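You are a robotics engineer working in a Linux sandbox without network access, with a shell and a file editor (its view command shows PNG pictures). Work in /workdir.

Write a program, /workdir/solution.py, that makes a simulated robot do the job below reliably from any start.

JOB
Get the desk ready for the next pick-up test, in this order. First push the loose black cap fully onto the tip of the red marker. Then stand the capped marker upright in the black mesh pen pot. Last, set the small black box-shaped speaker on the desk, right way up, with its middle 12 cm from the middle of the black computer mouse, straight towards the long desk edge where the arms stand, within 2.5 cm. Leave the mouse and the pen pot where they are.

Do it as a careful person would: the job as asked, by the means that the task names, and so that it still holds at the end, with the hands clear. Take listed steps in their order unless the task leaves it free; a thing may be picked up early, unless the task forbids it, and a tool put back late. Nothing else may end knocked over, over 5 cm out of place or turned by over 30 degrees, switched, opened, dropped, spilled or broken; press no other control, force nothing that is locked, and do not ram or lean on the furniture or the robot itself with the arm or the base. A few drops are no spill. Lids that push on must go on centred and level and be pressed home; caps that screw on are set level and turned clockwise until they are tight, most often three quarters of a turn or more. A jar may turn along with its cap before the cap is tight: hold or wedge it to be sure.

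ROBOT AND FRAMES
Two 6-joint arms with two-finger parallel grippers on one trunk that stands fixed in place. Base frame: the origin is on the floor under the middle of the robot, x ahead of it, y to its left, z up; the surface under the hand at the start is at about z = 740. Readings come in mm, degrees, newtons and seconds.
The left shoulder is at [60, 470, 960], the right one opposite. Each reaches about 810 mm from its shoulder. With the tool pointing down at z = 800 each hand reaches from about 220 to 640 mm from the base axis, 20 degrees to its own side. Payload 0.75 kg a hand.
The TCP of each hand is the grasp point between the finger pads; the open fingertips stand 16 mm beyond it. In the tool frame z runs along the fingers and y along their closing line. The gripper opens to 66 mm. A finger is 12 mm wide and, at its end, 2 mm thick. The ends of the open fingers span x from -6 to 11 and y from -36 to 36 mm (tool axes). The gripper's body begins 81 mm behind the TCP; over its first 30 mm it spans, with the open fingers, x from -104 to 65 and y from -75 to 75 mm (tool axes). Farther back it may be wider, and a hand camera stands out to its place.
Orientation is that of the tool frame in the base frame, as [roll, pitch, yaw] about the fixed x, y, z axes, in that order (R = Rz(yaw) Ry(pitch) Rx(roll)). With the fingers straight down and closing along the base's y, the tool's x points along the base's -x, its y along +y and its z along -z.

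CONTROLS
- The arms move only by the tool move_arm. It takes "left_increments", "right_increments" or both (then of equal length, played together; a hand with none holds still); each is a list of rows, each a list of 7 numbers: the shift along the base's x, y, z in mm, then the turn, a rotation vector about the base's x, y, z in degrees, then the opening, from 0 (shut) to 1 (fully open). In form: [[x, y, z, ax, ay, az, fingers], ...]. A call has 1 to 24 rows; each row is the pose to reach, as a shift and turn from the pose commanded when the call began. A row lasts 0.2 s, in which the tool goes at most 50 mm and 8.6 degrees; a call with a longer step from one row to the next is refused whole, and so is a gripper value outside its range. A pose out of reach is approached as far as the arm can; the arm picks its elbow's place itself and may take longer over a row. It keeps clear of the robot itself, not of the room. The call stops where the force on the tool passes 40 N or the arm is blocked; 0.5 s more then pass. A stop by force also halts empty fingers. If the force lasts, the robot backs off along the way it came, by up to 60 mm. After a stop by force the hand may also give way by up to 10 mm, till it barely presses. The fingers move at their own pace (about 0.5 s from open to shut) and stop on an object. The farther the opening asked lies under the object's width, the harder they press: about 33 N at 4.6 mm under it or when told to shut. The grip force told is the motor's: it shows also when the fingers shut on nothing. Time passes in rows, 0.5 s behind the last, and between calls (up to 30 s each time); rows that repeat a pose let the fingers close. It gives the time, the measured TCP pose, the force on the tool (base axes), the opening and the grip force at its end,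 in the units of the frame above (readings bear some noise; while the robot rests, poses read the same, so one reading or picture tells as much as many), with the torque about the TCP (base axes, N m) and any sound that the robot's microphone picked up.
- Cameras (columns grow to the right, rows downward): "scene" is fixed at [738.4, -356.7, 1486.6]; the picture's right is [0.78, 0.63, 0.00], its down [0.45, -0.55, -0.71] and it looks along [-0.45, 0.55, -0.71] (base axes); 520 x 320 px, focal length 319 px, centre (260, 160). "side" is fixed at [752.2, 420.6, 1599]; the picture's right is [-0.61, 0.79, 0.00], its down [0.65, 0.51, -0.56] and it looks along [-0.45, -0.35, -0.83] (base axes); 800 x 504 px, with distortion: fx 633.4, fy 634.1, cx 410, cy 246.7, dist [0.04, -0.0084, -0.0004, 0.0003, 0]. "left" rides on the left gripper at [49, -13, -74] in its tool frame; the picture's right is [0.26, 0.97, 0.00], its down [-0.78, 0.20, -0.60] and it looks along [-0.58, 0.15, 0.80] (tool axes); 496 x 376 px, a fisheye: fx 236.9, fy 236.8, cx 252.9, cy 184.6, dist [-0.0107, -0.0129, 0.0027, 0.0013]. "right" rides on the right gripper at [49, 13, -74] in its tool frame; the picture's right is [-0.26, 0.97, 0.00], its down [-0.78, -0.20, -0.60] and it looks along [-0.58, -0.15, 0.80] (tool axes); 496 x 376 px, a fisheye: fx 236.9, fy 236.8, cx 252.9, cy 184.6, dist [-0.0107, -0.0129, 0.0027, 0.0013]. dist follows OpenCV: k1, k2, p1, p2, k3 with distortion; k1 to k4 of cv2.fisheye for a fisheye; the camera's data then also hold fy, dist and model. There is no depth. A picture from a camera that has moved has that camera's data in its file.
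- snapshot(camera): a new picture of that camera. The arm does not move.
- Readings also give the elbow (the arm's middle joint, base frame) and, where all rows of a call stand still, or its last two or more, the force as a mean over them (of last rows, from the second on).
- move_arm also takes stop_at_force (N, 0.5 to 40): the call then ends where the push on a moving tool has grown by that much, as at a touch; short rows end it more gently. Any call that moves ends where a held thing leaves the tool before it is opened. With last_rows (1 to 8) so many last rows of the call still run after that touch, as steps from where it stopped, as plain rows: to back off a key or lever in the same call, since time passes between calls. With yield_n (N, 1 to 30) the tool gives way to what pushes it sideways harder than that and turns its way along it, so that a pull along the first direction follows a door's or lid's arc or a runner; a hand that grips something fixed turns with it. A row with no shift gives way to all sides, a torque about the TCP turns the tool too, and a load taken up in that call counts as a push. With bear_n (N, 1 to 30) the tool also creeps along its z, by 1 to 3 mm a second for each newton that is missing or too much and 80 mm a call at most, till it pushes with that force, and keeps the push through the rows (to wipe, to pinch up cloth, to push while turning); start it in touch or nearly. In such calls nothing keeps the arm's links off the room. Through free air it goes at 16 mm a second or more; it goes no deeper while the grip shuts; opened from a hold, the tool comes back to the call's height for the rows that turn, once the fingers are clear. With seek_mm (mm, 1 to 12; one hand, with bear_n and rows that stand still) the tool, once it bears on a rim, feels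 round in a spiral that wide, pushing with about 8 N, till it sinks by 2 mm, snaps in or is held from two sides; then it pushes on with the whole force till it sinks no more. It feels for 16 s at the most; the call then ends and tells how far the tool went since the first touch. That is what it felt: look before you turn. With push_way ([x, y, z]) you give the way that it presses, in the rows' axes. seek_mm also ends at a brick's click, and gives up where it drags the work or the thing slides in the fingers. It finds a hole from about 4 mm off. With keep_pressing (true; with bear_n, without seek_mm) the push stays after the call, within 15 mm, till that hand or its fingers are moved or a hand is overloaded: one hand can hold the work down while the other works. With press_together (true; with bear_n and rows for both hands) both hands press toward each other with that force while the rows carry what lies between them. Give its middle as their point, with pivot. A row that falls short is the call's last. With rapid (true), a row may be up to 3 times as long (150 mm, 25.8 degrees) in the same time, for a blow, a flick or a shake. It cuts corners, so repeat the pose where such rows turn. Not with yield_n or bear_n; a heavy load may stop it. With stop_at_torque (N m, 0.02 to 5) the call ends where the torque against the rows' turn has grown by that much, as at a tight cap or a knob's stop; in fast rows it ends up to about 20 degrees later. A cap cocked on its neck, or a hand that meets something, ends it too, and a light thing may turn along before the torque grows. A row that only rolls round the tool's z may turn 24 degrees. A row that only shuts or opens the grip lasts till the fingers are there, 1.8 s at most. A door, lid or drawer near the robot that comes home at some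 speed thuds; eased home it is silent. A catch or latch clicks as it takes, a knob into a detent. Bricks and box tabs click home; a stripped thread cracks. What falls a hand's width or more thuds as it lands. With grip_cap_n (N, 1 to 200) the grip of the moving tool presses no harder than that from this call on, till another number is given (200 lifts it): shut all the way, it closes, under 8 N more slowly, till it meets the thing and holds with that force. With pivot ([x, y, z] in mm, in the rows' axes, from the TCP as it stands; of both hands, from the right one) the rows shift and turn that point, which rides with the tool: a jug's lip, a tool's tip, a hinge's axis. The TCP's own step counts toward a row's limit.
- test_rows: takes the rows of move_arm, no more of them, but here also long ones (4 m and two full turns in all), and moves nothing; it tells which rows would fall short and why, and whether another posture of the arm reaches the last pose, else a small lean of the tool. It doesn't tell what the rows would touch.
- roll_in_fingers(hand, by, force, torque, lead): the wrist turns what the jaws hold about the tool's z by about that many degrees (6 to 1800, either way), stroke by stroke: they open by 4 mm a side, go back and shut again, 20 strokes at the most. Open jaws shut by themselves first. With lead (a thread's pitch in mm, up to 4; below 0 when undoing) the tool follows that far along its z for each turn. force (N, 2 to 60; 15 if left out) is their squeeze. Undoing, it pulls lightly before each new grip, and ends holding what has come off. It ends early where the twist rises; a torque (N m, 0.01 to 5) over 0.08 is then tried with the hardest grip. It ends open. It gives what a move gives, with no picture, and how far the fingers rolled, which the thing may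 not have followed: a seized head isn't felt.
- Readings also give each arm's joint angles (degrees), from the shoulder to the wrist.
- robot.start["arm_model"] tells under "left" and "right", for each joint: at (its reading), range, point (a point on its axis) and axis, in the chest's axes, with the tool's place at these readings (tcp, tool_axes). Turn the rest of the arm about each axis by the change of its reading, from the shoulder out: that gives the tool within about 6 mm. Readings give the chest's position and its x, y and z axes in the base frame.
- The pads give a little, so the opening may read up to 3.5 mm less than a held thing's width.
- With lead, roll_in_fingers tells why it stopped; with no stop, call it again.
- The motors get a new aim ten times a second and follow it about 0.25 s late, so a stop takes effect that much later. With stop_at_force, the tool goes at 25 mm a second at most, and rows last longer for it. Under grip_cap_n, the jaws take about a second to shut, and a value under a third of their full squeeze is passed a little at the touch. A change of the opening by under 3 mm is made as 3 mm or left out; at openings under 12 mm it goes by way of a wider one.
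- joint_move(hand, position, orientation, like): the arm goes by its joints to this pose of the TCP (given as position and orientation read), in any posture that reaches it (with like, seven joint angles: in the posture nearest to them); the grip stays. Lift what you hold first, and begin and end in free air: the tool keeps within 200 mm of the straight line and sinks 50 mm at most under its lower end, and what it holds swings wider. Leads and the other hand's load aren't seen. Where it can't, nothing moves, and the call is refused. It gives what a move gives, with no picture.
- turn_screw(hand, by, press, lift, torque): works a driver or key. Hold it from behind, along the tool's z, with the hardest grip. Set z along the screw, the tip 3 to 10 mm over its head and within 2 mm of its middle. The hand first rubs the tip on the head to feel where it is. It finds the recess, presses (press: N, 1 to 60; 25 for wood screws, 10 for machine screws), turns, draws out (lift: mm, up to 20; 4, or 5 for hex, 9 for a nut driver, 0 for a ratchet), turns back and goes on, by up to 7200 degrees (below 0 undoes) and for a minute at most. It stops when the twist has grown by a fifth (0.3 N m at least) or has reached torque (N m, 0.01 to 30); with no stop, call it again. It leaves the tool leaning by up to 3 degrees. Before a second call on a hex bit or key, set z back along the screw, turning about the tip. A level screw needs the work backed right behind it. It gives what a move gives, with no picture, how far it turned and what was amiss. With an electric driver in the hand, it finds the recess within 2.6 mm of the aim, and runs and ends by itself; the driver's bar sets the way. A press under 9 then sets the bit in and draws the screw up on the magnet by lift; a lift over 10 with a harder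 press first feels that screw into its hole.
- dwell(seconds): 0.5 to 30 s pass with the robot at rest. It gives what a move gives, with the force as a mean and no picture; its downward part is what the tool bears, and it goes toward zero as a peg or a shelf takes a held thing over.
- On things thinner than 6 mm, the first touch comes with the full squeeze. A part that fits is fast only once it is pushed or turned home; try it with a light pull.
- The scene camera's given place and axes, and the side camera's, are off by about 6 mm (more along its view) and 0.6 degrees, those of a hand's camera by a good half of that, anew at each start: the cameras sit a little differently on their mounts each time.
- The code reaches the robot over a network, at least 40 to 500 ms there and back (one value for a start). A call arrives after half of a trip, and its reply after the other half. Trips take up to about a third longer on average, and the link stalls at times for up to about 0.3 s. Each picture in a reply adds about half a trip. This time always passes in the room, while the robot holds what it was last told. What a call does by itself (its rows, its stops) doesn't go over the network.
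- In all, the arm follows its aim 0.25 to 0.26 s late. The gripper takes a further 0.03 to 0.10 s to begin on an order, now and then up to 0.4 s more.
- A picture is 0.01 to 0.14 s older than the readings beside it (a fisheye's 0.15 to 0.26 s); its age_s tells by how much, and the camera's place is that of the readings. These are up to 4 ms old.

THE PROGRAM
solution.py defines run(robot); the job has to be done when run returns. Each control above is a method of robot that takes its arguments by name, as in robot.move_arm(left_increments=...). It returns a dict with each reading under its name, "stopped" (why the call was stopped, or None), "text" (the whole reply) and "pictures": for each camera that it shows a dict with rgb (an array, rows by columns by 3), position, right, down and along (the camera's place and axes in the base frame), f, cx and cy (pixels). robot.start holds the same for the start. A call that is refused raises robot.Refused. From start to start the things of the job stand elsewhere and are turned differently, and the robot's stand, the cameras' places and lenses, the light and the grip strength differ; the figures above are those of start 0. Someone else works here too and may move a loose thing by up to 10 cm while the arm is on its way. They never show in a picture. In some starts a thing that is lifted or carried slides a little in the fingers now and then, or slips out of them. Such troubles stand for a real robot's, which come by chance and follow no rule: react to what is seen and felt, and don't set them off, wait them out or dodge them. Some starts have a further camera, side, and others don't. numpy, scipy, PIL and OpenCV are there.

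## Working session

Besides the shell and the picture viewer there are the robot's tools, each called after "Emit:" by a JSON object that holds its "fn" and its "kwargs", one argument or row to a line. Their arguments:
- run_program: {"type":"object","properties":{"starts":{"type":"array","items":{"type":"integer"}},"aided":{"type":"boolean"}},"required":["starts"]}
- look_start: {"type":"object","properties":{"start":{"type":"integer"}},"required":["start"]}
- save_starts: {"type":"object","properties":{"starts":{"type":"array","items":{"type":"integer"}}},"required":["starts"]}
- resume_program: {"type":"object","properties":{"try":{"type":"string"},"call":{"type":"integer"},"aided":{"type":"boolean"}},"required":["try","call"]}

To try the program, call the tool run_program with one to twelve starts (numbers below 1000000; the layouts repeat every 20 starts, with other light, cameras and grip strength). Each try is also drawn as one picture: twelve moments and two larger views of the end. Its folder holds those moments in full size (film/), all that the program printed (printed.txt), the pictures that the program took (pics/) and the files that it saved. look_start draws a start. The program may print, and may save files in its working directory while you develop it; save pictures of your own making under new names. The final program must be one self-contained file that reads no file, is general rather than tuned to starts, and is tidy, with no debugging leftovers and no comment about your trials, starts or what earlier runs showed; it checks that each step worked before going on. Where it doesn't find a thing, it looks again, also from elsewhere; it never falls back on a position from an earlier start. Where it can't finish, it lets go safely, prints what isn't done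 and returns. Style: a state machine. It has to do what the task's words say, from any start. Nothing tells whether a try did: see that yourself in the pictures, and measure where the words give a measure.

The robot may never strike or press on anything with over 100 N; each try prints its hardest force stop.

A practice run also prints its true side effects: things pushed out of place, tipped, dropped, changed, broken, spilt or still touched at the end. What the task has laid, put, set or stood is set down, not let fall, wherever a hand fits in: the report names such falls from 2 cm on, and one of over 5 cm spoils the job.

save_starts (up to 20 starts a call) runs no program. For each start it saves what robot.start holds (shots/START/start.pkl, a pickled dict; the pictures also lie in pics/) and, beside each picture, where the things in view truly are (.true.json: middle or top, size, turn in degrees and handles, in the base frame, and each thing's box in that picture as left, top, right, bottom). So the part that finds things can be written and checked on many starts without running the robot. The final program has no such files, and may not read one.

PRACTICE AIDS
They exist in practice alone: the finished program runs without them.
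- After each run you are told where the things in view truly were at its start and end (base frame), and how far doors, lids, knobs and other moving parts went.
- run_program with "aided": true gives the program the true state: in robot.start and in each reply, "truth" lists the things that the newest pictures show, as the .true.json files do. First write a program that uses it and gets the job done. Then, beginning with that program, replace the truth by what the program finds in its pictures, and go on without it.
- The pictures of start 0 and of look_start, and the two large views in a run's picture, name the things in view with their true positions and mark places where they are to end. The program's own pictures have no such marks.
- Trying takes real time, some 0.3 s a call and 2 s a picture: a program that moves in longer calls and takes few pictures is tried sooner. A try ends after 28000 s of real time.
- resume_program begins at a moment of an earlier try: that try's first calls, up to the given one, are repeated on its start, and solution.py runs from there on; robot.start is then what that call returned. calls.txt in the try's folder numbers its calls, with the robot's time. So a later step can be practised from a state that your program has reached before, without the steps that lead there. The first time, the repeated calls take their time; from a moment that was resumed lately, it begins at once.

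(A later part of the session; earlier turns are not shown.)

Emit:
{"fn": "run_program", "kwargs": {
  "starts": [81,96,97,98,99,100,101,102,103,104,105,106],
  "aided": true
}}

```text
start 81: the program ran to its end; ended at 540 s after 310 calls; force stops 0; side effects: none; picture: runs/048_start81/film.png
truly, at the start (base frame, mm): red marker middle [413.0, 0.0, 746.0], turned -90.0 degrees; pen pot middle [437.0, 79.0, 789.0], turned 167.0 degrees; small speaker middle [646.0, 113.0, 750.0], turned 170.0 degrees; desk top [595.0, -350.0, 740.0], turned -90.0 degrees; computer mouse middle [505.0, -84.0, 760.0], turned -89.0 degrees; red marker cap middle [500.0, -20.0, 765.0], turned -90.0 degrees; main mouse button middle [531.0, -71.0, 763.0], turned to -0.0 degrees (shut 0.0, open 2.0); menu mouse button middle [535.0, -96.0, 762.0], turned to -0.0 degrees (shut 0.0, open 2.0); scroll wheel middle [536.0, -83.0, 761.0], turned to -0.0 degrees (shut 0.0, open 360.0); mouse mat middle [520.0, 320.0, 742.0], turned -87.0 degrees; small usb plug middle [592.0, -362.0, 772.0], turned -2.0 degrees
truly, at the end (base frame, mm): red marker middle [423.0, 60.0, 807.0], turned -122.0 degrees; pen pot middle [437.0, 79.0, 789.0], turned 167.0 degrees; small speaker middle [392.0, -88.0, 750.0], turned 150.0 degrees; desk top [595.0, -350.0, 740.0], turned -90.0 degrees; computer mouse middle [505.0, -84.0, 760.0], turned -89.0 degrees; red marker cap middle [418.0, 52.0, 856.0], turned -103.0 degrees; mouse mat middle [520.0, 320.0, 742.0], turned -87.0 degrees; menu mouse button middle [535.0, -96.0, 762.0], turned to -0.0 degrees (shut 0.0, open 2.0); scroll wheel middle [536.0, -83.0, 761.0], turned to -0.0 degrees (shut 0.0, open 360.0);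 main mouse button middle [531.0, -71.0, 763.0], turned to -0.0 degrees (shut 0.0, open 2.0); small usb plug middle [592.0, -362.0, 772.0], turned -2.0 degrees; round power plug middle [645.0, -384.0, 774.0], turned -2.0 degrees; seventh lead plug middle [626.0, -439.0, 785.0], turned -92.0 degrees; usb cable middle [665.0, -235.0, 747.0]; eighth lead plug middle [618.0, -450.0, 785.0], turned -92.0 degrees; board power socket middle [645.0, -400.0, 774.0], slid to 0.0 (shut 0.0, open 0.0)
truly, parts that move: main mouse button turns from 0 (shut) to 2 (open) degrees: -0 at the start, -0 to -0 on the way, -0 at the end; menu mouse button turns from 0 (shut) to 2 (open) degrees: -0 at the start, -0 to -0 on the way, -0 at the end; scroll wheel turns from 0 (shut) to 360 (open) degrees: -0 at the start, -0 to -0 on the way, -0 at the end; board power socket slides from 0 (shut) to 0 (open) mm: 0 at the start, 0 to 0 on the way, 0 at the end; forward arrow key slides from 0 (shut) to 2 (open) mm: -0 at the start, -0 to -0 on the way, -0 at the end; down arrow key slides from 0 (shut) to 2 (open) mm: -0 at the start, -0 to -0 on the way, -0 at the end; back arrow key slides from 0 (shut) to 2 (open) mm: -0 at the start, -0 to -0 on the way, -0 at the end; second ctrl key slides from 0 (shut) to 2 (open) mm: -0 at the start, -0 to -0 on the way, -0 at the end
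The desk is ready.
311 calls, picks ['marker', 'marker', 'cap', 'speaker'] pecks 3

start 96: the program ran to its end; ended at 446 s after 261 calls; force stops 0; side effects: none; picture: runs/048_start96/film.png
truly, at the start (base frame, mm): red marker middle [463.0, 0.0, 746.0], turned -90.0 degrees; pen pot middle [398.0, 265.0, 789.0], turned 84.0 degrees; small speaker middle [451.0, 61.0, 750.0], turned 46.0 degrees; desk top [645.0, -350.0, 740.0], turned -90.0 degrees; computer mouse middle [679.0, -36.0, 760.0], turned -89.0 degrees; red marker cap middle [550.0, -20.0, 765.0], turned -90.0 degrees
truly, at the end (base frame, mm): red marker middle [393.0, 243.0, 807.0], turned -101.0 degrees; pen pot middle [398.0, 265.0, 789.0], turned 84.0 degrees; small speaker middle [560.0, -39.0, 750.0], turned 60.0 degrees; desk top [645.0, -350.0, 740.0], turned -90.0 degrees; computer mouse middle [679.0, -36.0, 760.0], turned -89.0 degrees; red marker cap middle [392.0, 232.0, 856.0], turned -125.0 degrees; mouse mat middle [570.0, 320.0, 742.0], turned -87.0 degrees; small usb plug middle [642.0, -362.0, 772.0], turned -2.0 degrees
truly, parts that move: main mouse button turns from 0 (shut) to 2 (open) degrees: -0 at the start, -0 to -0 on the way, -0 at the end; menu mouse button turns from 0 (shut) to 2 (open) degrees: -0 at the start, -0 to -0 on the way, -0 at the end; scroll wheel turns from 0 (shut) to 360 (open) degrees: -0 at the start, -0 to -0 on the way, -0 at the end; back arrow key slides from 0 (shut) to 2 (open) mm: -0 at the start, -0 to -0 on the way, -0 at the end; down arrow key slides from 0 (shut) to 2 (open) mm: -0 at the start, -0 to -0 on the way, -0 at the end; second alt key slides from 0 (shut) to 2 (open) mm: -0 at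 the start, -0 to -0 on the way, -0 at the end; second ctrl key slides from 0 (shut) to 2 (open) mm: -0 at the start, -0 to -0 on the way, -0 at the end; board power socket slides from 0 (shut) to 0 (open) mm: 0 at the start, 0 to 0 on the way, 0 at the end
fetch_parts: the marker is not where it was
survey: moved meanwhile: marker
The desk is ready.
262 calls, picks ['marker', 'cap', 'speaker'] pecks 1

start 97: the program ran to its end; ended at 178 s after 82 calls; force stops 0; side effects: red marker is still touched; red marker/cap is still touched; picture: runs/048_start97/film.png
truly, at the start (base frame, mm): red marker middle [413.0, -50.0, 746.0], turned -90.0 degrees; pen pot middle [284.0, 133.0, 789.0], turned -39.0 degrees; small speaker middle [640.0, 74.0, 750.0], turned -74.0 degrees; desk top [595.0, -400.0, 740.0], turned -90.0 degrees; computer mouse middle [615.0, -205.0, 760.0], turned -89.0 degrees; mouse mat middle [520.0, 270.0, 742.0], turned -87.0 degrees; red marker cap middle [500.0, -70.0, 765.0], turned -90.0 degrees
truly, at the end (base frame, mm): red marker middle [350.0, 23.0, 845.0], turned 15.0 degrees; pen pot middle [284.0, 133.0, 789.0], turned -39.0 degrees; small speaker middle [640.0, 74.0, 750.0], turned -74.0 degrees; desk top [595.0, -400.0, 740.0], turned -90.0 degrees; computer mouse middle [615.0, -205.0, 760.0], turned -89.0 degrees; red marker cap middle [374.0, 130.0, 931.0], turned -55.0 degrees; mouse mat middle [520.0, 270.0, 742.0], turned -87.0 degrees; main mouse button middle [641.0, -192.0, 763.0], turned to -0.0 degrees (shut 0.0, open 2.0); scroll wheel middle [646.0, -204.0, 761.0], turned to -0.0 degrees (shut 0.0, open 360.0); menu mouse button middle [645.0, -217.0, 762.0], turned to -0.0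 degrees (shut 0.0, open 2.0); usb cable middle [665.0, -285.0, 747.0]
truly, parts that move: main mouse button turns from 0 (shut) to 2 (open) degrees: -0 at the start, -0 to -0 on the way, -0 at the end; scroll wheel turns from 0 (shut) to 360 (open) degrees: -0 at the start, -0 to -0 on the way, -0 at the end; menu mouse button turns from 0 (shut) to 2 (open) degrees: -0 at the start, -0 to -0 on the way, -0 at the end; back arrow key slides from 0 (shut) to 2 (open) mm: -0 at the start, -0 to -0 on the way, -0 at the end; second alt key slides from 0 (shut) to 2 (open) mm: -0 at the start, -0 to -0 on the way, -0 at the end; space key slides from 0 (shut) to 2 (open) mm: -0 at the start, -0 to -0 on the way, -0 at the end; down arrow key slides from 0 (shut) to 2 (open) mm: -0 at the start, -0 to -0 on the way, -0 at the end; second ctrl key slides from 0 (shut) to 2 (open) mm: -0 at the start, -0 to -0 on the way, -0 at the end
  return _methods._mean(a, axis=axis, dtype=dtype,
  ret = ret.dtype.type(ret / rcount)
fset, weight = sight.view.edges(points[0], normals[0], colours, reach)
                                      ~~~~~~~~~~~~~~~~^^^^^^^^^^^^^^^^^^^^^^^^^^^^^^^^^^^^^^^
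  File "solution.py", line 356, in edges
    smooth = cv2.GaussianBlur(fall, (1, 9), 0, sigmaY=1.5)
cv2.error: OpenCV(4.12.0) /io/opencv/modules/imgproc/src/smooth.dispatch.cpp:618: error: (-215:Assertion failed) !_src.empty() in function 'GaussianBlur'

start 98: the program ran to its end; ended at 570 s after 294 calls; force stops 0; side effects: none; picture: runs/048_start98/film.png
truly, at the start (base frame, mm): red marker middle [413.0, -50.0, 746.0], turned -90.0 degrees; pen pot middle [405.0, 29.0, 789.0], turned -83.0 degrees; small speaker middle [632.0, 80.0, 750.0], turned 54.0 degrees; desk top [595.0, -400.0, 740.0], turned -90.0 degrees; computer mouse middle [467.0, -124.0, 760.0], turned -89.0 degrees; menu mouse button middle [497.0, -136.0, 762.0], turned to -0.0 degrees (shut 0.0, open 2.0); scroll wheel middle [498.0, -123.0, 761.0], turned to -0.0 degrees (shut 0.0, open 360.0); main mouse button middle [493.0, -111.0, 763.0], turned to -0.0 degrees (shut 0.0, open 2.0); red marker cap middle [500.0, -70.0, 765.0], turned -90.0 degrees; small usb plug middle [592.0, -412.0, 772.0], turned -2.0 degrees; mouse mat middle [520.0, 270.0, 742.0], turned -87.0 degrees
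truly, at the end (base frame, mm): red marker middle [383.0, 24.0, 807.0], turned -157.0 degrees; pen pot middle [405.0, 29.0, 789.0], turned -83.0 degrees; small speaker middle [345.0, -122.0, 750.0], turned 49.0 degrees; desk top [595.0, -400.0, 740.0], turned -90.0 degrees; computer mouse middle [467.0, -124.0, 760.0], turned -89.0 degrees; red marker cap middle [373.0, 20.0, 856.0], turned -137.0 degrees; menu mouse button middle [497.0, -136.0, 762.0], turned to -0.0 degrees (shut 0.0, open 2.0); scroll wheel middle [498.0, -123.0, 761.0], turned to -0.0 degrees (shut 0.0, open 360.0); main mouse button middle [493.0, -111.0, 763.0], turned to -0.0 degrees (shut 0.0, open 2.0); mouse mat middle [520.0, 270.0, 742.0], turned -87.0 degrees; small usb plug middle [592.0, -412.0, 772.0], turned -2.0 degrees; board usb socket middle [591.0, -449.0, 772.0], slid to 0.0 (shut 0.0, open 0.0); usb cable middle [665.0, -285.0, 747.0]; round power plug middle [645.0, -434.0, 774.0], turned -2.0 degrees; board power socket middle [645.0, -450.0, 774.0], slid to 0.0 (shut 0.0, open 0.0); seventh lead plug middle [626.0, -489.0, 785.0], turned -92.0 degrees
truly, parts that move: menu mouse button turns from 0 (shut) to 2 (open) degrees: -0 at the start, -0 to -0 on the way, -0 at the end; scroll wheel turns from 0 (shut) to 360 (open) degrees: -0 at the start, -0 to -0 on the way, -0 at the end; main mouse button turns from 0 (shut) to 2 (open) degrees: -0 at the start, -0 to -0 on the way, -0 at the end; board power socket slides from 0 (shut) to 0 (open) mm: 0 at the start, 0 to 0 on the way, 0 at the end; second ctrl key slides from 0 (shut) to 2 (open) mm: -0 at the start, -0 to -0 on the way, -0 at the end; second alt key slides from 0 (shut) to 2 (open) mm: -0 at the start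, -0 to -0 on the way, -0 at the end; space key slides from 0 (shut) to 2 (open) mm: -0 at the start, -0 to -0 on the way, -0 at the end; down arrow key slides from 0 (shut) to 2 (open) mm: -0 at the start, -0 to -0 on the way, -0 at the end
The desk is ready.
295 calls, picks ['marker', 'marker', 'cap', 'speaker'] pecks 2

start 99: the program ran to its end; ended at 517 s after 306 calls; force stops 0; side effects: none; picture: runs/048_start99/film.png
truly, at the start (base frame, mm): red marker middle [463.0, 0.0, 746.0], turned -90.0 degrees; pen pot middle [392.0, 183.0, 789.0], turned -180.0 degrees; small speaker middle [483.0, 158.0, 750.0], turned -125.0 degrees; desk top [645.0, -350.0, 740.0], turned -90.0 degrees; computer mouse middle [561.0, -103.0, 760.0], turned -89.0 degrees; red marker cap middle [550.0, -20.0, 765.0], turned -90.0 degrees; main mouse button middle [587.0, -90.0, 763.0], turned to -0.0 degrees (shut 0.0, open 2.0); mouse mat middle [570.0, 320.0, 742.0], turned -87.0 degrees; scroll wheel middle [592.0, -102.0, 761.0], turned to -0.0 degrees (shut 0.0, open 360.0); menu mouse button middle [591.0, -115.0, 762.0], turned to -0.0 degrees (shut 0.0, open 2.0)
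truly, at the end (base frame, mm): red marker middle [388.0, 171.0, 807.0], turned -102.0 degrees; pen pot middle [392.0, 183.0, 789.0], turned -180.0 degrees; small speaker middle [443.0, -105.0, 750.0], turned -19.0 degrees; desk top [645.0, -350.0, 740.0], turned -90.0 degrees; computer mouse middle [561.0, -103.0, 760.0], turned -89.0 degrees; red marker cap middle [388.0, 171.0, 857.0], turned -164.0 degrees; mouse mat middle [570.0, 320.0, 742.0], turned -87.0 degrees; menu mouse button middle [591.0, -115.0, 762.0], turned to -0.0 degrees (shut 0.0, open 2.0); scroll wheel middle [592.0, -102.0, 761.0], turned to -0.0 degrees (shut 0.0, open 360.0); main mouse button middle [587.0, -90.0, 763.0], turned to -0.0 degrees (shut 0.0, open 2.0); small usb plug middle [642.0, -362.0, 772.0], turned -2.0 degrees
truly, parts that move: main mouse button turns from 0 (shut) to 2 (open) degrees: -0 at the start, -0 to -0 on the way, -0 at the end; scroll wheel turns from 0 (shut) to 360 (open) degrees: -0 at the start, -0 to -0 on the way, -0 at the end; menu mouse button turns from 0 (shut) to 2 (open) degrees: -0 at the start, -0 to -0 on the way, -0 at the end; space key slides from 0 (shut) to 2 (open) mm: -0 at the start, -0 to -0 on the way, -0 at the end; alt key slides from 0 (shut) to 2 (open) mm: -0 at the start, -0 to -0 on the way, -0 at the end; menu key slides from 0 (shut) to 2 (open) mm: -0 at the start, -0 to -0 on the way, -0 at the end; second charger bay slides from 0 (shut) to 0 (open) mm: -0 at the start, -0 to -0 on the way, -0 at the end; first charger bay slides from 0 (shut) to 0 (open) mm: -0 at the start, -0 to -0 on the way, -0 at the end
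The desk is ready.
307 calls, picks ['marker', 'cap', 'speaker', 'speaker'] pecks 1

start 100: the program ran to its end; ended at 1300 s after 818 calls; force stops 0; side effects: none; picture: runs/048_start100/film.png
truly, at the start (base frame, mm): red marker middle [463.0, 50.0, 746.0], turned -90.0 degrees; pen pot middle [360.0, 299.0, 789.0], turned -23.0 degrees; small speaker middle [591.0, 209.0, 750.0], turned 121.0 degrees; desk top [645.0, -300.0, 740.0], turned -90.0 degrees; computer mouse middle [556.0, -43.0, 760.0], turned -89.0 degrees; red marker cap middle [550.0, 30.0, 765.0], turned -90.0 degrees; main mouse button middle [582.0, -30.0, 763.0], turned to -0.0 degrees (shut 0.0, open 2.0); menu mouse button middle [586.0, -55.0, 762.0], turned to -0.0 degrees (shut 0.0, open 2.0); scroll wheel middle [587.0, -42.0, 761.0], turned to -0.0 degrees (shut 0.0, open 360.0); mouse mat middle [570.0, 370.0, 742.0], turned -87.0 degrees
truly, at the end (base frame, mm): red marker middle [352.0, 279.0, 807.0], turned -115.0 degrees; pen pot middle [360.0, 299.0, 789.0], turned -23.0 degrees; small speaker middle [437.0, -42.0, 750.0], turned 129.0 degrees; desk top [645.0, -300.0, 740.0], turned -90.0 degrees; computer mouse middle [556.0, -43.0, 760.0], turned -89.0 degrees; red marker cap middle [347.0, 267.0, 855.0], turned -132.0 degrees; mouse mat middle [570.0, 370.0, 742.0], turned -87.0 degrees; menu mouse button middle [586.0, -55.0, 762.0], turned to -0.0 degrees (shut 0.0, open 2.0); small usb plug middle [642.0, -312.0, 772.0], turned -2.0 degrees; scroll wheel middle [587.0, -42.0, 761.0], turned to -0.0 degrees (shut 0.0, open 360.0); main mouse button middle [582.0, -30.0, 763.0], turned to -0.0 degrees (shut 0.0, open 2.0); board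 usb socket middle [641.0, -349.0, 772.0], slid to 0.0 (shut 0.0, open 0.0); eighth lead plug middle [669.0, -400.0, 785.0], turned -92.0 degrees; seventh lead plug middle [676.0, -388.0, 785.0], turned -92.0 degrees; round power plug middle [695.0, -334.0, 774.0], turned -2.0 degrees; green circuit board middle [676.0, -393.0, 769.0], turned -92.0 degrees
truly, parts that move: main mouse button turns from 0 (shut) to 2 (open) degrees: -0 at the start, -0 to -0 on the way, -0 at the end; menu mouse button turns from 0 (shut) to 2 (open) degrees: -0 at the start, -0 to -0 on the way, -0 at the end; scroll wheel turns from 0 (shut) to 360 (open) degrees: -0 at the start, -0 to -0 on the way, -0 at the end; board usb socket slides from 0 (shut) to 0 (open) mm: 0 at the start, 0 to 0 on the way, 0 at the end; space key slides from 0 (shut) to 2 (open) mm: -0 at the start, -0 to -0 on the way, -0 at the end; alt key slides from 0 (shut) to 2 (open) mm: -0 at the start, -0 to -0 on the way, -0 at the end; board power socket slides from 0 (shut) to 0 (open) mm: 0 at the start, 0 to 0 on the way, 0 at the end; menu key slides from 0 (shut) to 2 (open) mm: -0 at the start, -0 to -0 on the way, -0 at the end
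fetch_parts: moved meanwhile: marker
pass_on: the left hand has not met the desk
pass_on: the left hand has not met the desk
pass_on: the left hand has not met the desk
pass_on: the left hand has not met the desk
pass_on: the left hand has not met the desk
pass_on: the left hand has not met the desk
pass_on: the left hand has not met the desk
pass_on: the left hand has not met the desk
pass_on: the left hand has not met the desk
The desk is ready.
819 calls, picks ['marker', 'marker', 'cap', 'cap', 'speaker'] pecks 2

start 101: the program ran to its end; ended at 592 s after 287 calls; force stops 0; side effects: none; picture: runs/048_start101/film.png
truly, at the start (base frame, mm): red marker middle [413.0, 0.0, 746.0], turned -90.0 degrees; pen pot middle [437.0, 79.0, 789.0], turned 167.0 degrees; small speaker middle [646.0, 113.0, 750.0], turned 170.0 degrees; desk top [595.0, -350.0, 740.0], turned -90.0 degrees; computer mouse middle [505.0, -84.0, 760.0], turned -89.0 degrees; red marker cap middle [500.0, -20.0, 765.0], turned -90.0 degrees; menu mouse button middle [535.0, -96.0, 762.0], turned to -0.0 degrees (shut 0.0, open 2.0); main mouse button middle [531.0, -71.0, 763.0], turned to -0.0 degrees (shut 0.0, open 2.0); scroll wheel middle [536.0, -83.0, 761.0], turned to -0.0 degrees (shut 0.0, open 360.0)
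truly, at the end (base frame, mm): red marker middle [431.0, 55.0, 807.0], turned -94.0 degrees; pen pot middle [437.0, 79.0, 789.0], turned 167.0 degrees; small speaker middle [389.0, -83.0, 750.0], turned 154.0 degrees; computer mouse middle [505.0, -84.0, 760.0], turned -89.0 degrees; red marker cap middle [428.0, 47.0, 857.0], turned -98.0 degrees; mouse mat middle [520.0, 320.0, 742.0], turned -87.0 degrees; menu mouse button middle [535.0, -96.0, 762.0], turned to -0.0 degrees (shut 0.0, open 2.0); scroll wheel middle [536.0, -83.0, 761.0], turned to -0.0 degrees (shut 0.0, open 360.0); main mouse button middle [531.0, -71.0, 763.0], turned to -0.0 degrees (shut 0.0, open 2.0); small usb plug middle [592.0, -362.0, 772.0], turned -2.0 degrees; seventh lead plug middle [626.0, -438.0, 785.0], turned -92.0 degrees; usb cable middle [665.0, -235.0, 747.0]; eighth lead plug middle [619.0, -450.0, 785.0], turned -92.0 degrees; green circuit board middle [626.0, -443.0, 769.0], turned -92.0 degrees; wide tape strip middle [551.0, -526.0, 740.0], turned -90.0 degrees; first signal lead middle [534.0, -570.0, 779.0]
truly, parts that move: menu mouse button turns from 0 (shut) to 2 (open) degrees: -0 at the start, -0 to -0 on the way, -0 at the end; main mouse button turns from 0 (shut) to 2 (open) degrees: -0 at the start, -0 to -0 on the way, -0 at the end; scroll wheel turns from 0 (shut) to 360 (open) degrees: -0 at the start, -0 to -0 on the way, -0 at the end; board power socket slides from 0 (shut) to 0 (open) mm: 0 at the start, 0 to 0 on the way, 0 at the end; forward arrow key slides from 0 (shut) to 2 (open) mm: -0 at the start, -0 to -0 on the way, -0 at the end; down arrow key slides from 0 (shut) to 2 (open) mm: -0 at the start, -0 to -0 on the way, -0 at the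 end; back arrow key slides from 0 (shut) to 2 (open) mm: -0 at the start, -0 to -0 on the way, -0 at the end; second ctrl key slides from 0 (shut) to 2 (open) mm: -0 at the start, -0 to -0 on the way, -0 at the end
The desk is ready.
288 calls, picks ['marker', 'marker', 'cap', 'speaker'] pecks 1

start 102: the program ran to its end; ended at 431 s after 226 calls; force stops 0; side effects: none; picture: runs/048_start102/film.png
truly, at the start (base frame, mm): red marker middle [413.0, 50.0, 746.0], turned -90.0 degrees; pen pot middle [408.0, 158.0, 789.0], turned -68.0 degrees; small speaker middle [608.0, 171.0, 750.0], turned 144.0 degrees; desk top [595.0, -300.0, 740.0], turned -90.0 degrees; computer mouse middle [468.0, -105.0, 760.0], turned -89.0 degrees; main mouse button middle [494.0, -92.0, 763.0], turned to -0.0 degrees (shut 0.0, open 2.0); scroll wheel middle [499.0, -104.0, 761.0], turned to -0.0 degrees (shut 0.0, open 360.0); menu mouse button middle [498.0, -117.0, 762.0], turned to -0.0 degrees (shut 0.0, open 2.0); red marker cap middle [500.0, 30.0, 765.0], turned -90.0 degrees
truly, at the end (base frame, mm): red marker middle [408.0, 146.0, 807.0], turned -99.0 degrees; pen pot middle [408.0, 158.0, 789.0], turned -68.0 degrees; small speaker middle [355.0, -104.0, 750.0], turned 119.0 degrees; desk top [595.0, -300.0, 740.0], turned -90.0 degrees; computer mouse middle [468.0, -105.0, 760.0], turned -89.0 degrees; red marker cap middle [408.0, 146.0, 857.0], turned -170.0 degrees; menu mouse button middle [498.0, -117.0, 762.0], turned to -0.0 degrees (shut 0.0, open 2.0); scroll wheel middle [499.0, -104.0, 761.0], turned to -0.0 degrees (shut 0.0, open 360.0); main mouse button middle [494.0, -92.0, 763.0], turned to -0.0 degrees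 (shut 0.0, open 2.0); small usb plug middle [592.0, -312.0, 772.0], turned -2.0 degrees; mouse mat middle [520.0, 370.0, 742.0], turned -87.0 degrees; green circuit board middle [626.0, -393.0, 769.0], turned -92.0 degrees; first signal lead middle [534.0, -520.0, 779.0]; wide tape strip middle [550.0, -476.0, 740.0], turned -90.0 degrees; usb cable middle [665.0, -185.0, 747.0]; plain tape flag middle [578.0, -502.0, 781.0], turned -107.0 degrees
truly, parts that move: main mouse button turns from 0 (shut) to 2 (open) degrees: -0 at the start, -0 to -0 on the way, -0 at the end; scroll wheel turns from 0 (shut) to 360 (open) degrees: -0 at the start, -0 to -0 on the way, -0 at the end; menu mouse button turns from 0 (shut) to 2 (open) degrees: -0 at the start, -0 to -0 on the way, -0 at the end; back arrow key slides from 0 (shut) to 2 (open) mm: -0 at the start, -0 to -0 on the way, -0 at the end; down arrow key slides from 0 (shut) to 2 (open) mm: -0 at the start, -0 to -0 on the way, -0 at the end; second alt key slides from 0 (shut) to 2 (open) mm: -0 at the start, -0 to -0 on the way, -0 at the end; second ctrl key slides from 0 (shut) to 2 (open) mm: -0 at the start, -0 to -0 on the way, -0 at the end; space key slides from 0 (shut) to 2 (open) mm: -0 at the start, -0 to -0 on the way, -0 at the end
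The desk is ready.
227 calls, picks ['marker', 'cap', 'speaker'] pecks 1

start 103: the program ran to its end; ended at 590 s after 357 calls; force stops 1, the hardest at 40 N; side effects: none; picture: runs/048_start103/film.png
truly, at the start (base frame, mm): red marker middle [413.0, 0.0, 746.0], turned -90.0 degrees; pen pot middle [324.0, 212.0, 789.0], turned 33.0 degrees; small speaker middle [645.0, 99.0, 750.0], turned -97.0 degrees; desk top [595.0, -350.0, 740.0], turned -90.0 degrees; computer mouse middle [637.0, -137.0, 760.0], turned -89.0 degrees; red marker cap middle [500.0, -20.0, 765.0], turned -90.0 degrees; mouse mat middle [520.0, 320.0, 742.0], turned -87.0 degrees; main mouse button middle [663.0, -124.0, 763.0], turned to -0.0 degrees (shut 0.0, open 2.0); menu mouse button middle [667.0, -149.0, 762.0], turned to -0.0 degrees (shut 0.0, open 2.0); scroll wheel middle [668.0, -136.0, 761.0], turned to -0.0 degrees (shut 0.0, open 360.0); small usb plug middle [592.0, -362.0, 772.0], turned -2.0 degrees; usb cable middle [665.0, -235.0, 747.0]
truly, at the end (base frame, mm): red marker middle [313.0, 186.0, 807.0], turned -117.0 degrees; pen pot middle [322.0, 208.0, 789.0], turned 36.0 degrees; small speaker middle [519.0, -137.0, 750.0], turned -141.0 degrees; desk top [595.0, -350.0, 740.0], turned -90.0 degrees; computer mouse middle [637.0, -137.0, 760.0], turned -89.0 degrees; red marker cap middle [308.0, 177.0, 856.0], turned -110.0 degrees; mouse mat middle [520.0, 320.0, 742.0], turned -87.0 degrees; small usb plug middle [592.0, -362.0, 772.0], turned -2.0 degrees; round power plug middle [645.0, -384.0, 774.0], turned -2.0 degrees; usb cable middle [665.0, -235.0, 747.0]; eighth lead plug middle [619.0, -450.0, 785.0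], turned -92.0 degrees; menu mouse button middle [667.0, -149.0, 762.0], turned to -0.0 degrees (shut 0.0, open 2.0); main mouse button middle [663.0, -124.0, 763.0], turned to -0.0 degrees (shut 0.0, open 2.0); scroll wheel middle [668.0, -136.0, 761.0], turned to -0.0 degrees (shut 0.0, open 360.0); green circuit board middle [626.0, -443.0, 769.0], turned -92.0 degrees
truly, parts that move: main mouse button turns from 0 (shut) to 2 (open) degrees: -0 at the start, -0 to -0 on the way, -0 at the end; menu mouse button turns from 0 (shut) to 2 (open) degrees: -0 at the start, -0 to -0 on the way, -0 at the end; scroll wheel turns from 0 (shut) to 360 (open) degrees: -0 at the start, -0 to -0 on the way, -0 at the end; back arrow key slides from 0 (shut) to 2 (open) mm: -0 at the start, -0 to -0 on the way, -0 at the end; second alt key slides from 0 (shut) to 2 (open) mm: -0 at the start, -0 to -0 on the way, -0 at the end; down arrow key slides from 0 (shut) to 2 (open) mm: -0 at the start, -0 to -0 on the way, -0 at the end; second ctrl key slides from 0 (shut) to 2 (open) mm: -0 at the start, -0 to -0 on the way, -0 at the end; alt key slides from 0 (shut) to 2 (open) mm: -0 at the start, -0 to -0 on the way, -0 at the end
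fetch_parts: moved meanwhile: marker
stand_marker: stopped in row 4 (right hand): the force on the tool passed its limit at 40 N (the readings are from after the stop); the commanded pose is now the measured one
The desk is ready.
358 calls, picks ['marker', 'cap', 'speaker', 'speaker'] pecks 6

start 104: the program ran to its end; ended at 584 s after 325 calls; force stops 0; side effects: none; picture: runs/048_start104/film.png
truly, at the start (base frame, mm): red marker middle [463.0, 50.0, 746.0], turned -90.0 degrees; pen pot middle [325.0, 84.0, 789.0], turned 171.0 degrees; small speaker middle [510.0, 162.0, 750.0], turned 103.0 degrees; desk top [645.0, -300.0, 740.0], turned -90.0 degrees; computer mouse middle [677.0, 40.0, 760.0], turned -89.0 degrees; red marker cap middle [550.0, 30.0, 765.0], turned -90.0 degrees; mouse mat middle [570.0, 370.0, 742.0], turned -87.0 degrees
truly, at the end (base frame, mm): red marker middle [319.0, 70.0, 807.0], turned -125.0 degrees; pen pot middle [325.0, 84.0, 789.0], turned 171.0 degrees; small speaker middle [556.0, 39.0, 750.0], turned 141.0 degrees; desk top [645.0, -300.0, 740.0], turned -90.0 degrees; computer mouse middle [677.0, 40.0, 760.0], turned -89.0 degrees; red marker cap middle [319.0, 70.0, 857.0], turned -142.0 degrees; mouse mat middle [570.0, 370.0, 742.0], turned -87.0 degrees; small usb plug middle [642.0, -312.0, 772.0], turned -2.0 degrees; first signal lead middle [584.0, -520.0, 779.0]; first lead plug middle [556.0, -526.0, 756.0], turned -70.0 degrees; round power plug middle [695.0, -334.0, 774.0], turned -2.0 degrees; green circuit board middle [676.0, -393.0, 769.0], turned -92.0 degrees; wide tape strip middle [600.0, -476.0, 740.0], turned -90.0 degrees; board power socket middle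 [695.0, -350.0, 774.0], slid to 0.0 (shut 0.0, open 0.0)
truly, parts that move: board power socket slides from 0 (shut) to 0 (open) mm: 0 at the start, 0 to 0 on the way, 0 at the end; left carton flap turns from 180 (shut) to 0 (open) degrees: -0 at the start, -0 to -0 on the way, -0 at the end; main mouse button turns from 0 (shut) to 2 (open) degrees: -0 at the start, -0 to -0 on the way, -0 at the end; scroll wheel turns from 0 (shut) to 360 (open) degrees: -0 at the start, -0 to -0 on the way, -0 at the end; menu mouse button turns from 0 (shut) to 2 (open) degrees: -0 at the start, -0 to -0 on the way, -0 at the end; board usb socket slides from 0 (shut) to 0 (open) mm: 0 at the start, 0 to 0 on the way, 0 at the end; back arrow key slides from 0 (shut) to 2 (open) mm: -0 at the start, -0 to -0 on the way, -0 at the end; down arrow key slides from 0 (shut) to 2 (open) mm: -0 at the start, -0 to -0 on the way, -0 at the end
fetch_parts: moved meanwhile: marker
survey: moved meanwhile: marker
fetch_parts: moved meanwhile: marker
survey: moved meanwhile: marker
The desk is ready.
326 calls, picks ['marker', 'marker', 'cap', 'speaker'] pecks 2

start 105: the program ran to its end; ended at 494 s after 248 calls; force stops 0; side effects: none; picture: runs/048_start105/film.png
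truly, at the start (base frame, mm): red marker middle [413.0, -50.0, 746.0], turned -90.0 degrees; pen pot middle [375.0, 90.0, 789.0], turned -26.0 degrees; small speaker middle [578.0, 1.0, 750.0], turned -27.0 degrees; desk top [595.0, -400.0, 740.0], turned -90.0 degrees; computer mouse middle [640.0, -104.0, 760.0], turned -89.0 degrees; red marker cap middle [500.0, -70.0, 765.0], turned -90.0 degrees; mouse mat middle [520.0, 270.0, 742.0], turned -87.0 degrees; small usb plug middle [592.0, -412.0, 772.0], turned -2.0 degrees; menu mouse button middle [670.0, -115.0, 762.0], turned to -0.0 degrees (shut 0.0, open 2.0); main mouse button middle [666.0, -90.0, 763.0], turned to -0.0 degrees (shut 0.0, open 2.0); scroll wheel middle [671.0, -102.0, 761.0], turned to -0.0 degrees (shut 0.0, open 360.0); usb cable middle [665.0, -285.0, 747.0]; board usb socket middle [591.0, -449.0, 772.0], slid to 0.0 (shut 0.0, open 0.0); round power plug middle [645.0, -434.0, 774.0], turned -2.0 degrees
truly, at the end (base frame, mm): red marker middle [398.0, 94.0, 807.0], turned 7.0 degrees; pen pot middle [375.0, 90.0, 789.0], turned -26.0 degrees; small speaker middle [515.0, -101.0, 750.0], turned -107.0 degrees; desk top [595.0, -400.0, 740.0], turned -90.0 degrees; computer mouse middle [640.0, -104.0, 760.0], turned -89.0 degrees; red marker cap middle [408.0, 95.0, 856.0], turned -10.0 degrees; mouse mat middle [520.0, 270.0, 742.0], turned -87.0 degrees; small usb plug middle [592.0, -412.0, 772.0], turned -2.0 degrees; board usb socket middle [591.0, -449.0, 772.0], slid to 0.0 (shut 0.0, open 0.0); usb cable middle [665.0, -285.0, 747.0]; menu mouse button middle [670.0, -115.0, 762.0], turned to -0.0 degrees (shut 0.0, open 2.0); round power plug middle [645.0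, -434.0, 774.0], turned -2.0 degrees; main mouse button middle [666.0, -90.0, 763.0], turned to -0.0 degrees (shut 0.0, open 2.0); scroll wheel middle [671.0, -102.0, 761.0], turned to -0.0 degrees (shut 0.0, open 360.0); board power socket middle [645.0, -450.0, 774.0], slid to 0.0 (shut 0.0, open 0.0)
truly, parts that move: menu mouse button turns from 0 (shut) to 2 (open) degrees: -0 at the start, -0 to -0 on the way, -0 at the end; main mouse button turns from 0 (shut) to 2 (open) degrees: -0 at the start, -0 to -0 on the way, -0 at the end; scroll wheel turns from 0 (shut) to 360 (open) degrees: -0 at the start, -0 to -0 on the way, -0 at the end; board usb socket slides from 0 (shut) to 0 (open) mm: 0 at the start, 0 to 0 on the way, 0 at the end; board power socket slides from 0 (shut) to 0 (open) mm: 0 at the start, 0 to 0 on the way, 0 at the end; back arrow key slides from 0 (shut) to 2 (open) mm: -0 at the start, -0 to -0 on the way, -0 at the end; second alt key slides from 0 (shut) to 2 (open) mm: -0 at the start, -0 to -0 on the way, -0 at the end; down arrow key slides from 0 (shut) to 2 (open) mm: -0 at the start, -0 to -0 on the way, -0 at the end
The desk is ready.
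249 calls, picks ['marker', 'cap', 'speaker'] pecks 3

start 106: the program ran to its end; ended at 390 s after 231 calls; force stops 0; side effects: none; picture: runs/048_start106/film.png
truly, at the start (base frame, mm): red marker middle [413.0, 50.0, 746.0], turned -90.0 degrees; pen pot middle [291.0, 280.0, 789.0], turned -48.0 degrees; small speaker middle [495.0, 214.0, 750.0], turned 103.0 degrees; desk top [595.0, -300.0, 740.0], turned -90.0 degrees; computer mouse middle [641.0, -59.0, 760.0], turned -89.0 degrees; mouse mat middle [520.0, 370.0, 742.0], turned -87.0 degrees; red marker cap middle [500.0, 30.0, 765.0], turned -90.0 degrees
truly, at the end (base frame, mm): red marker middle [310.0, 293.0, 807.0], turned -139.0 degrees; pen pot middle [291.0, 280.0, 789.0], turned -48.0 degrees; small speaker middle [520.0, -57.0, 750.0], turned 120.0 degrees; desk top [595.0, -300.0, 740.0], turned -90.0 degrees; computer mouse middle [641.0, -59.0, 760.0], turned -89.0 degrees; red marker cap middle [319.0, 298.0, 856.0], turned 26.0 degrees; small usb plug middle [592.0, -312.0, 772.0], turned -2.0 degrees; mouse mat middle [520.0, 370.0, 742.0], turned -87.0 degrees; board usb socket middle [591.0, -349.0, 772.0], slid to 0.0 (shut 0.0, open 0.0); eighth lead plug middle [619.0, -400.0, 785.0], turned -92.0 degrees; round power plug middle [645.0, -334.0, 774.0], turned -2.0 degrees; green circuit board middle [626.0, -393.0, 769.0], turned -92.0 degrees; first signal lead middle [534.0, -520.0, 779.0]; wide tape strip middle [550.0, -476.0, 740.0], turned -90.0 degrees; first lead plug middle [506.0, -526.0, 756.0], turned -70.0 degrees; usb cable middle [665.0, -185.0, 747.0]
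truly, parts that move: main mouse button turns from 0 (shut) to 2 (open) degrees: -0 at the start, -0 to -0 on the way, -0 at the end; scroll wheel turns from 0 (shut) to 360 (open) degrees: -0 at the start, -0 to -0 on the way, -0 at the end; menu mouse button turns from 0 (shut) to 2 (open) degrees: -0 at the start, -0 to -0 on the way, -0 at the end; back arrow key slides from 0 (shut) to 2 (open) mm: -0 at the start, -0 to -0 on the way, -0 at the end; down arrow key slides from 0 (shut) to 2 (open) mm: -0 at the start, -0 to -0 on the way, -0 at the end; second alt key slides from 0 (shut) to 2 (open) mm: -0 at the start, -0 to -0 on the way, -0 at the end; second ctrl key slides from 0 (shut) to 2 (open) mm: -0 at the start, -0 to -0 on the way, -0 at the end; space key slides from 0 (shut) to 2 (open) mm: -0 at the start, -0 to -0 on the way, -0 at the end
The desk is ready.
232 calls, picks ['marker', 'cap', 'speaker'] pecks 1
```

```bash
cd /workdir && tail -22 runs/048_start97/trace.txt | cut -c1-220; cat src/c_vision.py
```

```text
[24 61s]    shut right 10.6 24.3
[25 63s] == take cap left 2.9 (-42,) []
[29 63s]    seen mou 0.91 e5 | pot 0.70 e5 | spe 1.76 e4 | cap 1.35 e5
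[35 79s]    seen mou 0.90 e4 | pot 0.85 e2 | spe 1.74 e3 | cap 0.90 e4
[40 92s]    seen mou 1.50 e2 | pot 0.36 e5 | spe 1.28 e3 | cap 1.66 e2
[40 92s]    close cap [508. -69.] h0 s0.98 e[8. 1.] z-2 skew [ 0.6 -3.3 -1.3]
[45 102s]    seen mou 1.40 e2 | pot 0.39 e7 | spe 1.30 e2 | cap 1.55 e4
[45 102s]    close cap [506. -69.] h0 s0.97 e[6. 1.] z-1 skew [ 0.3 -3.7 -1.1]
[56 131s]    shut left 12.3 23.3
[57 134s] == cap_marker
[58 134s]    in_fingers [(0.45, array([-16.9,  -0.3,  -2.4,   6.8,   0. ])), (0.76, array([13.7,  0.2, -7.5, 63.6, -1.6]))]
[59 134s]    in_fingers [(0.69, array([-0.7,  0.3,  0.2, -1. ,  0.5])), (0.7, array([-0.6,  0.3, -0.3, -1.3,  0.6]))]
[63 134s]    seen mou 0.93 e3 | pot 0.31 e5 | spe 1.29 e3
[68 148s]    seen mou 0.92 e4 | pot 0.92 e2 | spe 1.49 e3
[74 164s]    seen mou 0.90 e7 | pot 1.18 e8 | spe 1.48 e7
!! fset, weight = sight.view.edges(points[0], normals[0], colours, reach)
                                      ~~~~~~~~~~~~~~~~^^^^^^^^^^^^^^^^^^^^^^^^^^^^^^^^^^^^^^^
  File "solution.py", line 356, in edges
    smooth = cv2.GaussianBlur(fall, (1, 9), 0, sigmaY=1.5)
cv2.error: OpenCV(4.12.0) /io/opencv/modules/imgproc/src/smooth.dispatch.cpp:618: error: (-215:Assertion failed) !_src.empty() in function 'GaussianBlur'


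# ---------------------------------------------------------------- vision

def camera_pose(picture):
    return frame(picture['right'], np.array(picture['down'], float)), np.array(picture['position'], float)


class View:
    """One picture, as maps of what is black, what is red and what the robot does not hide.

    The camera may truly be turned about `pivot`; `skew` is the best guess of that turn.
    """

    def __init__(self, picture, axes, eye, pivot=None, skew=np.zeros(3), doubt=0.0):
        self.axes, self.eye = axes, eye
        self.focal = np.array([picture['f'], picture.get('fy', picture['f'])], float)
        self.centre = np.array([picture['cx'], picture['cy']], float)
        self.fisheye = picture.get('model') == 'fisheye'
        self.dist = np.array(picture.get('dist', np.zeros(5)), float)
        self.pivot = self.eye if pivot is None else pivot
        self.skew, self.doubt = skew, doubt
        rgb = cv2.GaussianBlur(np.asarray(picture['rgb'], np.float32), (0, 0), 0.6)
        red, green, blue = np.moveaxis(rgb, -1, 0)
        value = rgb.max(-1)
        redness = (red - np.maximum(green, blue)) / (red + green + 25)
        wood = (red > 1.12 * blue) & (redness < 0.22) & (value > 0.55 * np.percentile(value, 97))
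        bright, tint = (np.median(value[wood]), np.median(redness[wood])) if wood.sum() > 500 else (190.0, 0.08)
        self.light = value / bright
        self.maps = [np.clip((0.72 - self.light) / 0.42, 0, 1), np.clip((redness - tint - 0.07) / 0.28, 0, 1)]
        self.open = np.zeros(value.shape, np.float32)
        self.open[1:-1, 1:-1] = 1
        if self.fisheye:
            rows, columns = np.indices(value.shape)
            self.open[np.hypot(columns - self.centre[0], rows - self.centre[1]) > 1.03 * self.focal[0]] = 0

    def project(self, points):
        v = (points - self.eye) @ self.axes
        k = self.dist
        if self.fisheye:
            radius = np.hypot(v[..., 0], v[..., 1]) + 1e-9
            angle = np.arctan2(radius, v[..., 2])
            a = np.minimum(angle, 1.4) ** 2
            flat = v[..., :2] * (angle * (1 + a * (k[0] + a * (k[1] + a * (k[2] + a * k[3])))) / radius)[..., None]
        else:
            x, y = np.moveaxis(v[..., :2] / np.maximum(v[..., 2:], 1), -1, 0)
            r = np.minimum(x * x + y * y, 2)
            gain = 1 + r * (k[0] + r * (k[1] + r * k[4]))
            flat = np.stack([x * gain + 2 * k[2] * x * y + k[3] * (r + 2 * x * x),
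                             y * gain + k[2] * (r + 2 * y * y) + 2 * k[3] * x * y], -1)
        return flat * self.focal + self.centre

    def unskew(self, axes, origin, skew):
        """Where a true pose appears to be, if the camera is truly turned by `skew`."""
        back = turn(-skew)
        return back @ axes, self.pivot + apply(back, origin - self.pivot)

    def hide(self, centres, radii):
        """Mark what lies behind these spheres as not seen."""
        depths = (centres - self.eye) @ self.axes[:, 2]
        ranges = norm(centres - self.eye)
        for pixel, radius, depth, far in zip(self.project(centres), radii, depths, ranges):
            if depth > 0.3 * far and far > 1.5 * radius:
                size = self.focal[0] * radius / (far if self.fisheye else depth)
                cv2.circle(self.open, (int(pixel[0]), int(pixel[1])), int(size + 1.5), 0, -1)

    @staticmethod
    def read(image, pixels):
        return map_coordinates(image, [pixels[..., 1], pixels[..., 0]], order=1)

    def colour_at(self, colours, pixels):
        """Each outline point's own colour; the points run along the second last axis of `pixels`."""
        values = np.zeros(pixels.shape[:-1])
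        for colour in np.unique(colours):
            values[..., colours == colour] = self.read(self.maps[colour], pixels[..., colours == colour, :])
        return values

    def across(self, points, normals):
        """Pixels of outline points, the outward way in the picture, and the pixels per mm."""
        pixels = self.project(points)
        return pixels, unit(self.project(points + 0.1 * normals) - pixels), self.focal[0] / norm(points - self.eye)

    def match(self, points, normals, colours, band):
        """How well outlines part the colour within them from its lack without: 1 at best."""
        pixels, outward, scale = self.across(points, normals)
        step = outward * np.maximum(band * scale, 1.0)[..., None]
        inner, outer = pixels - 0.8 * step, pixels + 1.3 * step
        seen = self.read(self.open, inner) * self.read(self.open, outer)
        contrast = self.colour_at(colours, inner) - self.colour_at(colours, outer)
        return (seen * contrast).sum(-1) / np.maximum(seen.sum(-1), 0.7 * len(colours))

    def edges(self, points, normals, colours, reach):
        """For outline points: pixel, outward way, how far out the colour's edge lies, and its strength."""
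        pixels, outward, scale = self.across(points, normals)
        reach = max(2.0, reach * np.median(scale))
        steps = np.arange(-int(reach) - 3, int(reach) + 3.1, 0.5)
        lines = pixels + steps[:, None, None] * outward
        fall = -np.gradient(self.colour_at(colours, lines), axis=0) * (self.read(self.open, lines) > 0.9)
        smooth = cv2.GaussianBlur(fall, (1, 9), 0, sigmaY=1.5)
        best = np.argmax(smooth * np.exp(-0.7 * (steps[:, None] / reach) ** 2), axis=0)
        near = np.maximum(fall, 0) * (abs(steps[:, None] - steps[best]) < 2.1)
        strength = near.sum(0)
        offset = (near * steps[:, None]).sum(0) / (strength + 1e-9)
        usable = self.read(self.open, pixels) * self.read(self.open, pixels + offset[:, None] * outward)
        return pixels, outward, offset, np.clip((strength - 0.2) / 0.4, 0, 1) * (usable > 0.9)


def placed(view, outline, axes, origin):
    """An outline in the base frame; of many poses, the rim that the middle one shows is used for all."""
    middle = axes.size // 18
    points, normals, colours = outline((view.eye - origin.reshape(-1, 3)[middle]) @ axes.reshape(-1, 3, 3)[middle])
    return points @ inverse(axes) + origin[..., None, :], normals @ inverse(axes), colours


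@dataclass
class Sight:
    """An outline in a view, with the function that turns parameters into its axes and origin."""
    view: View
    outline: object
    pose: object

    def score(self, values, band=1.8):
        return self.view.match(*placed(self.view, self.outline, *self.pose(values)), band)


def search(sights, prior, spread, count=1200):
    """The parameters that fit best, of many drawn ever more narrowly from their covariance."""
    random, root = np.random.default_rng(0), np.linalg.cholesky(spread)
    best = np.zeros(len(prior))
    for width in (1.4, 0.7, 0.3):
        draws = best + width * random.normal(size=(count, len(prior)))
        draws[count // 2] = best
        scores = sum(sight.score(prior + draws @ root.T, 1.5 + width) for sight in sights)
        best = draws[np.argmax(scores - 0.002 * dot(draws, draws))]
    return prior + root @ best


def fit(sights, prior, spread, first=None, reaches=(6, 4, 3, 2, 1.5, 1.5)):
    """Adjust parameters till the outlines lie on the pictures' edges; gives them and their covariance."""
    count, extra = len(prior), len(sights)
    values = np.array(prior if first is None else first, float)
    stiffness = 4 * np.eye(count + extra)
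    stiffness[:count, :count] = np.linalg.inv(spread)
    nudges = 0.01 * np.vstack([np.zeros(count), np.eye(count)])
    for reach in reaches:
        parts = []
        for sight, blur in zip(sights, np.eye(extra)):
            points, normals, colours = placed(sight.view, sight.outline, *sight.pose(values + nudges))
            pixels, outward, offset, weight = sight.view.edges(points[0], normals[0], colours, reach)
            slopes = dot(sight.view.project(points[1:]) - pixels, outward).T / 0.01
            parts.append((np.hstack([slopes, np.tile(blur, (len(slopes), 1))]), offset, weight))
        slopes, offset, weight = joined(*parts)
        pull = stiffness @ np.append(prior - values, np.zeros(extra))
        step = np.zeros(count + extra)
        for softness in (2 * reach, reach, 0.7 * reach, 0.7 * reach):
            trust = 0.7 * weight / (1 + ((offset - slopes @ step) / softness) ** 2) ** 2
            normal = slopes.T @ (slopes * trust[:, None]) + stiffness
            step = np.linalg.solve(normal, slopes.T @ (trust * offset) + pull)
        values += step[:count]
    return values, np.linalg.inv(normal)[:count, :count]


def refine(view, thing, within=None):
    """Fit a thing's place, heading and height, and the camera's skew, to one view.

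    With `within`, the thing is known to be about that near to the given place, and is searched for there.
    """
    shape = thing.shape
    sight = Sight(view, shape.outline, lambda v: view.unskew(*shape.pose(v[..., :3], v[..., 3]), v[..., 4:]))
    doubt = np.array([within or 80, within or 80, 1.1 * view.doubt, 6 if within else 30, *[view.doubt] * 3]) + 0.01
    prior = np.r_[thing.xy, DESK, thing.heading, view.skew], np.diag(doubt ** 2)
    values, _ = fit([sight], *prior, search([sight], *prior) if within else None)
    return Thing(shape, values[:3], values[3] if shape.period else 0.0, float(sight.score(values)), values[4:])


def find(view, shape, count=3):
    """The places on the desk where a shape fits one view best, the best first."""
    spots = grid(*[np.arange(low, high, 5) for low, high in WORK_AREA.T], [DESK])
    tiles = (spots[:, :2] - WORK_AREA[0]) // 100 @ [1, 100]
    colour = view.maps[shape.colour] * view.open
    trials = []
    for heading in np.arange(0, shape.period or 1, 10 if shape.size[0] > 120 else 15):
        probes = view.unskew(np.eye(3), spots + about(Z, heading) @ shape.probe, view.skew)[1]
        likely = view.read(colour, view.project(probes)) > 0.4
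        for tile in np.unique(tiles[likely]):
            bases = spots[likely & (tiles == tile)]
            poses = view.unskew(*shape.pose(bases, np.full(len(bases), heading)), view.skew)
            points, normals, colours = placed(view, shape.outline, *poses)
            scores = view.match(points[:, ::2], normals[:, ::2], colours[::2], 3.5)
            trials += [Thing(shape, bases[k], heading, scores[k]) for k in np.argsort(-scores)[:3]]
    seeds = []
    for trial in best_first(trials):
        if trial.score > 0.15 and len(seeds) < count and not any(trial.near(seed, 20, 50) for seed in seeds):
            seeds.append(trial)
    return best_first(refine(view, seed) for seed in seeds)


def best_first(things):
    return sorted(things, key=lambda thing: -thing.score)
```

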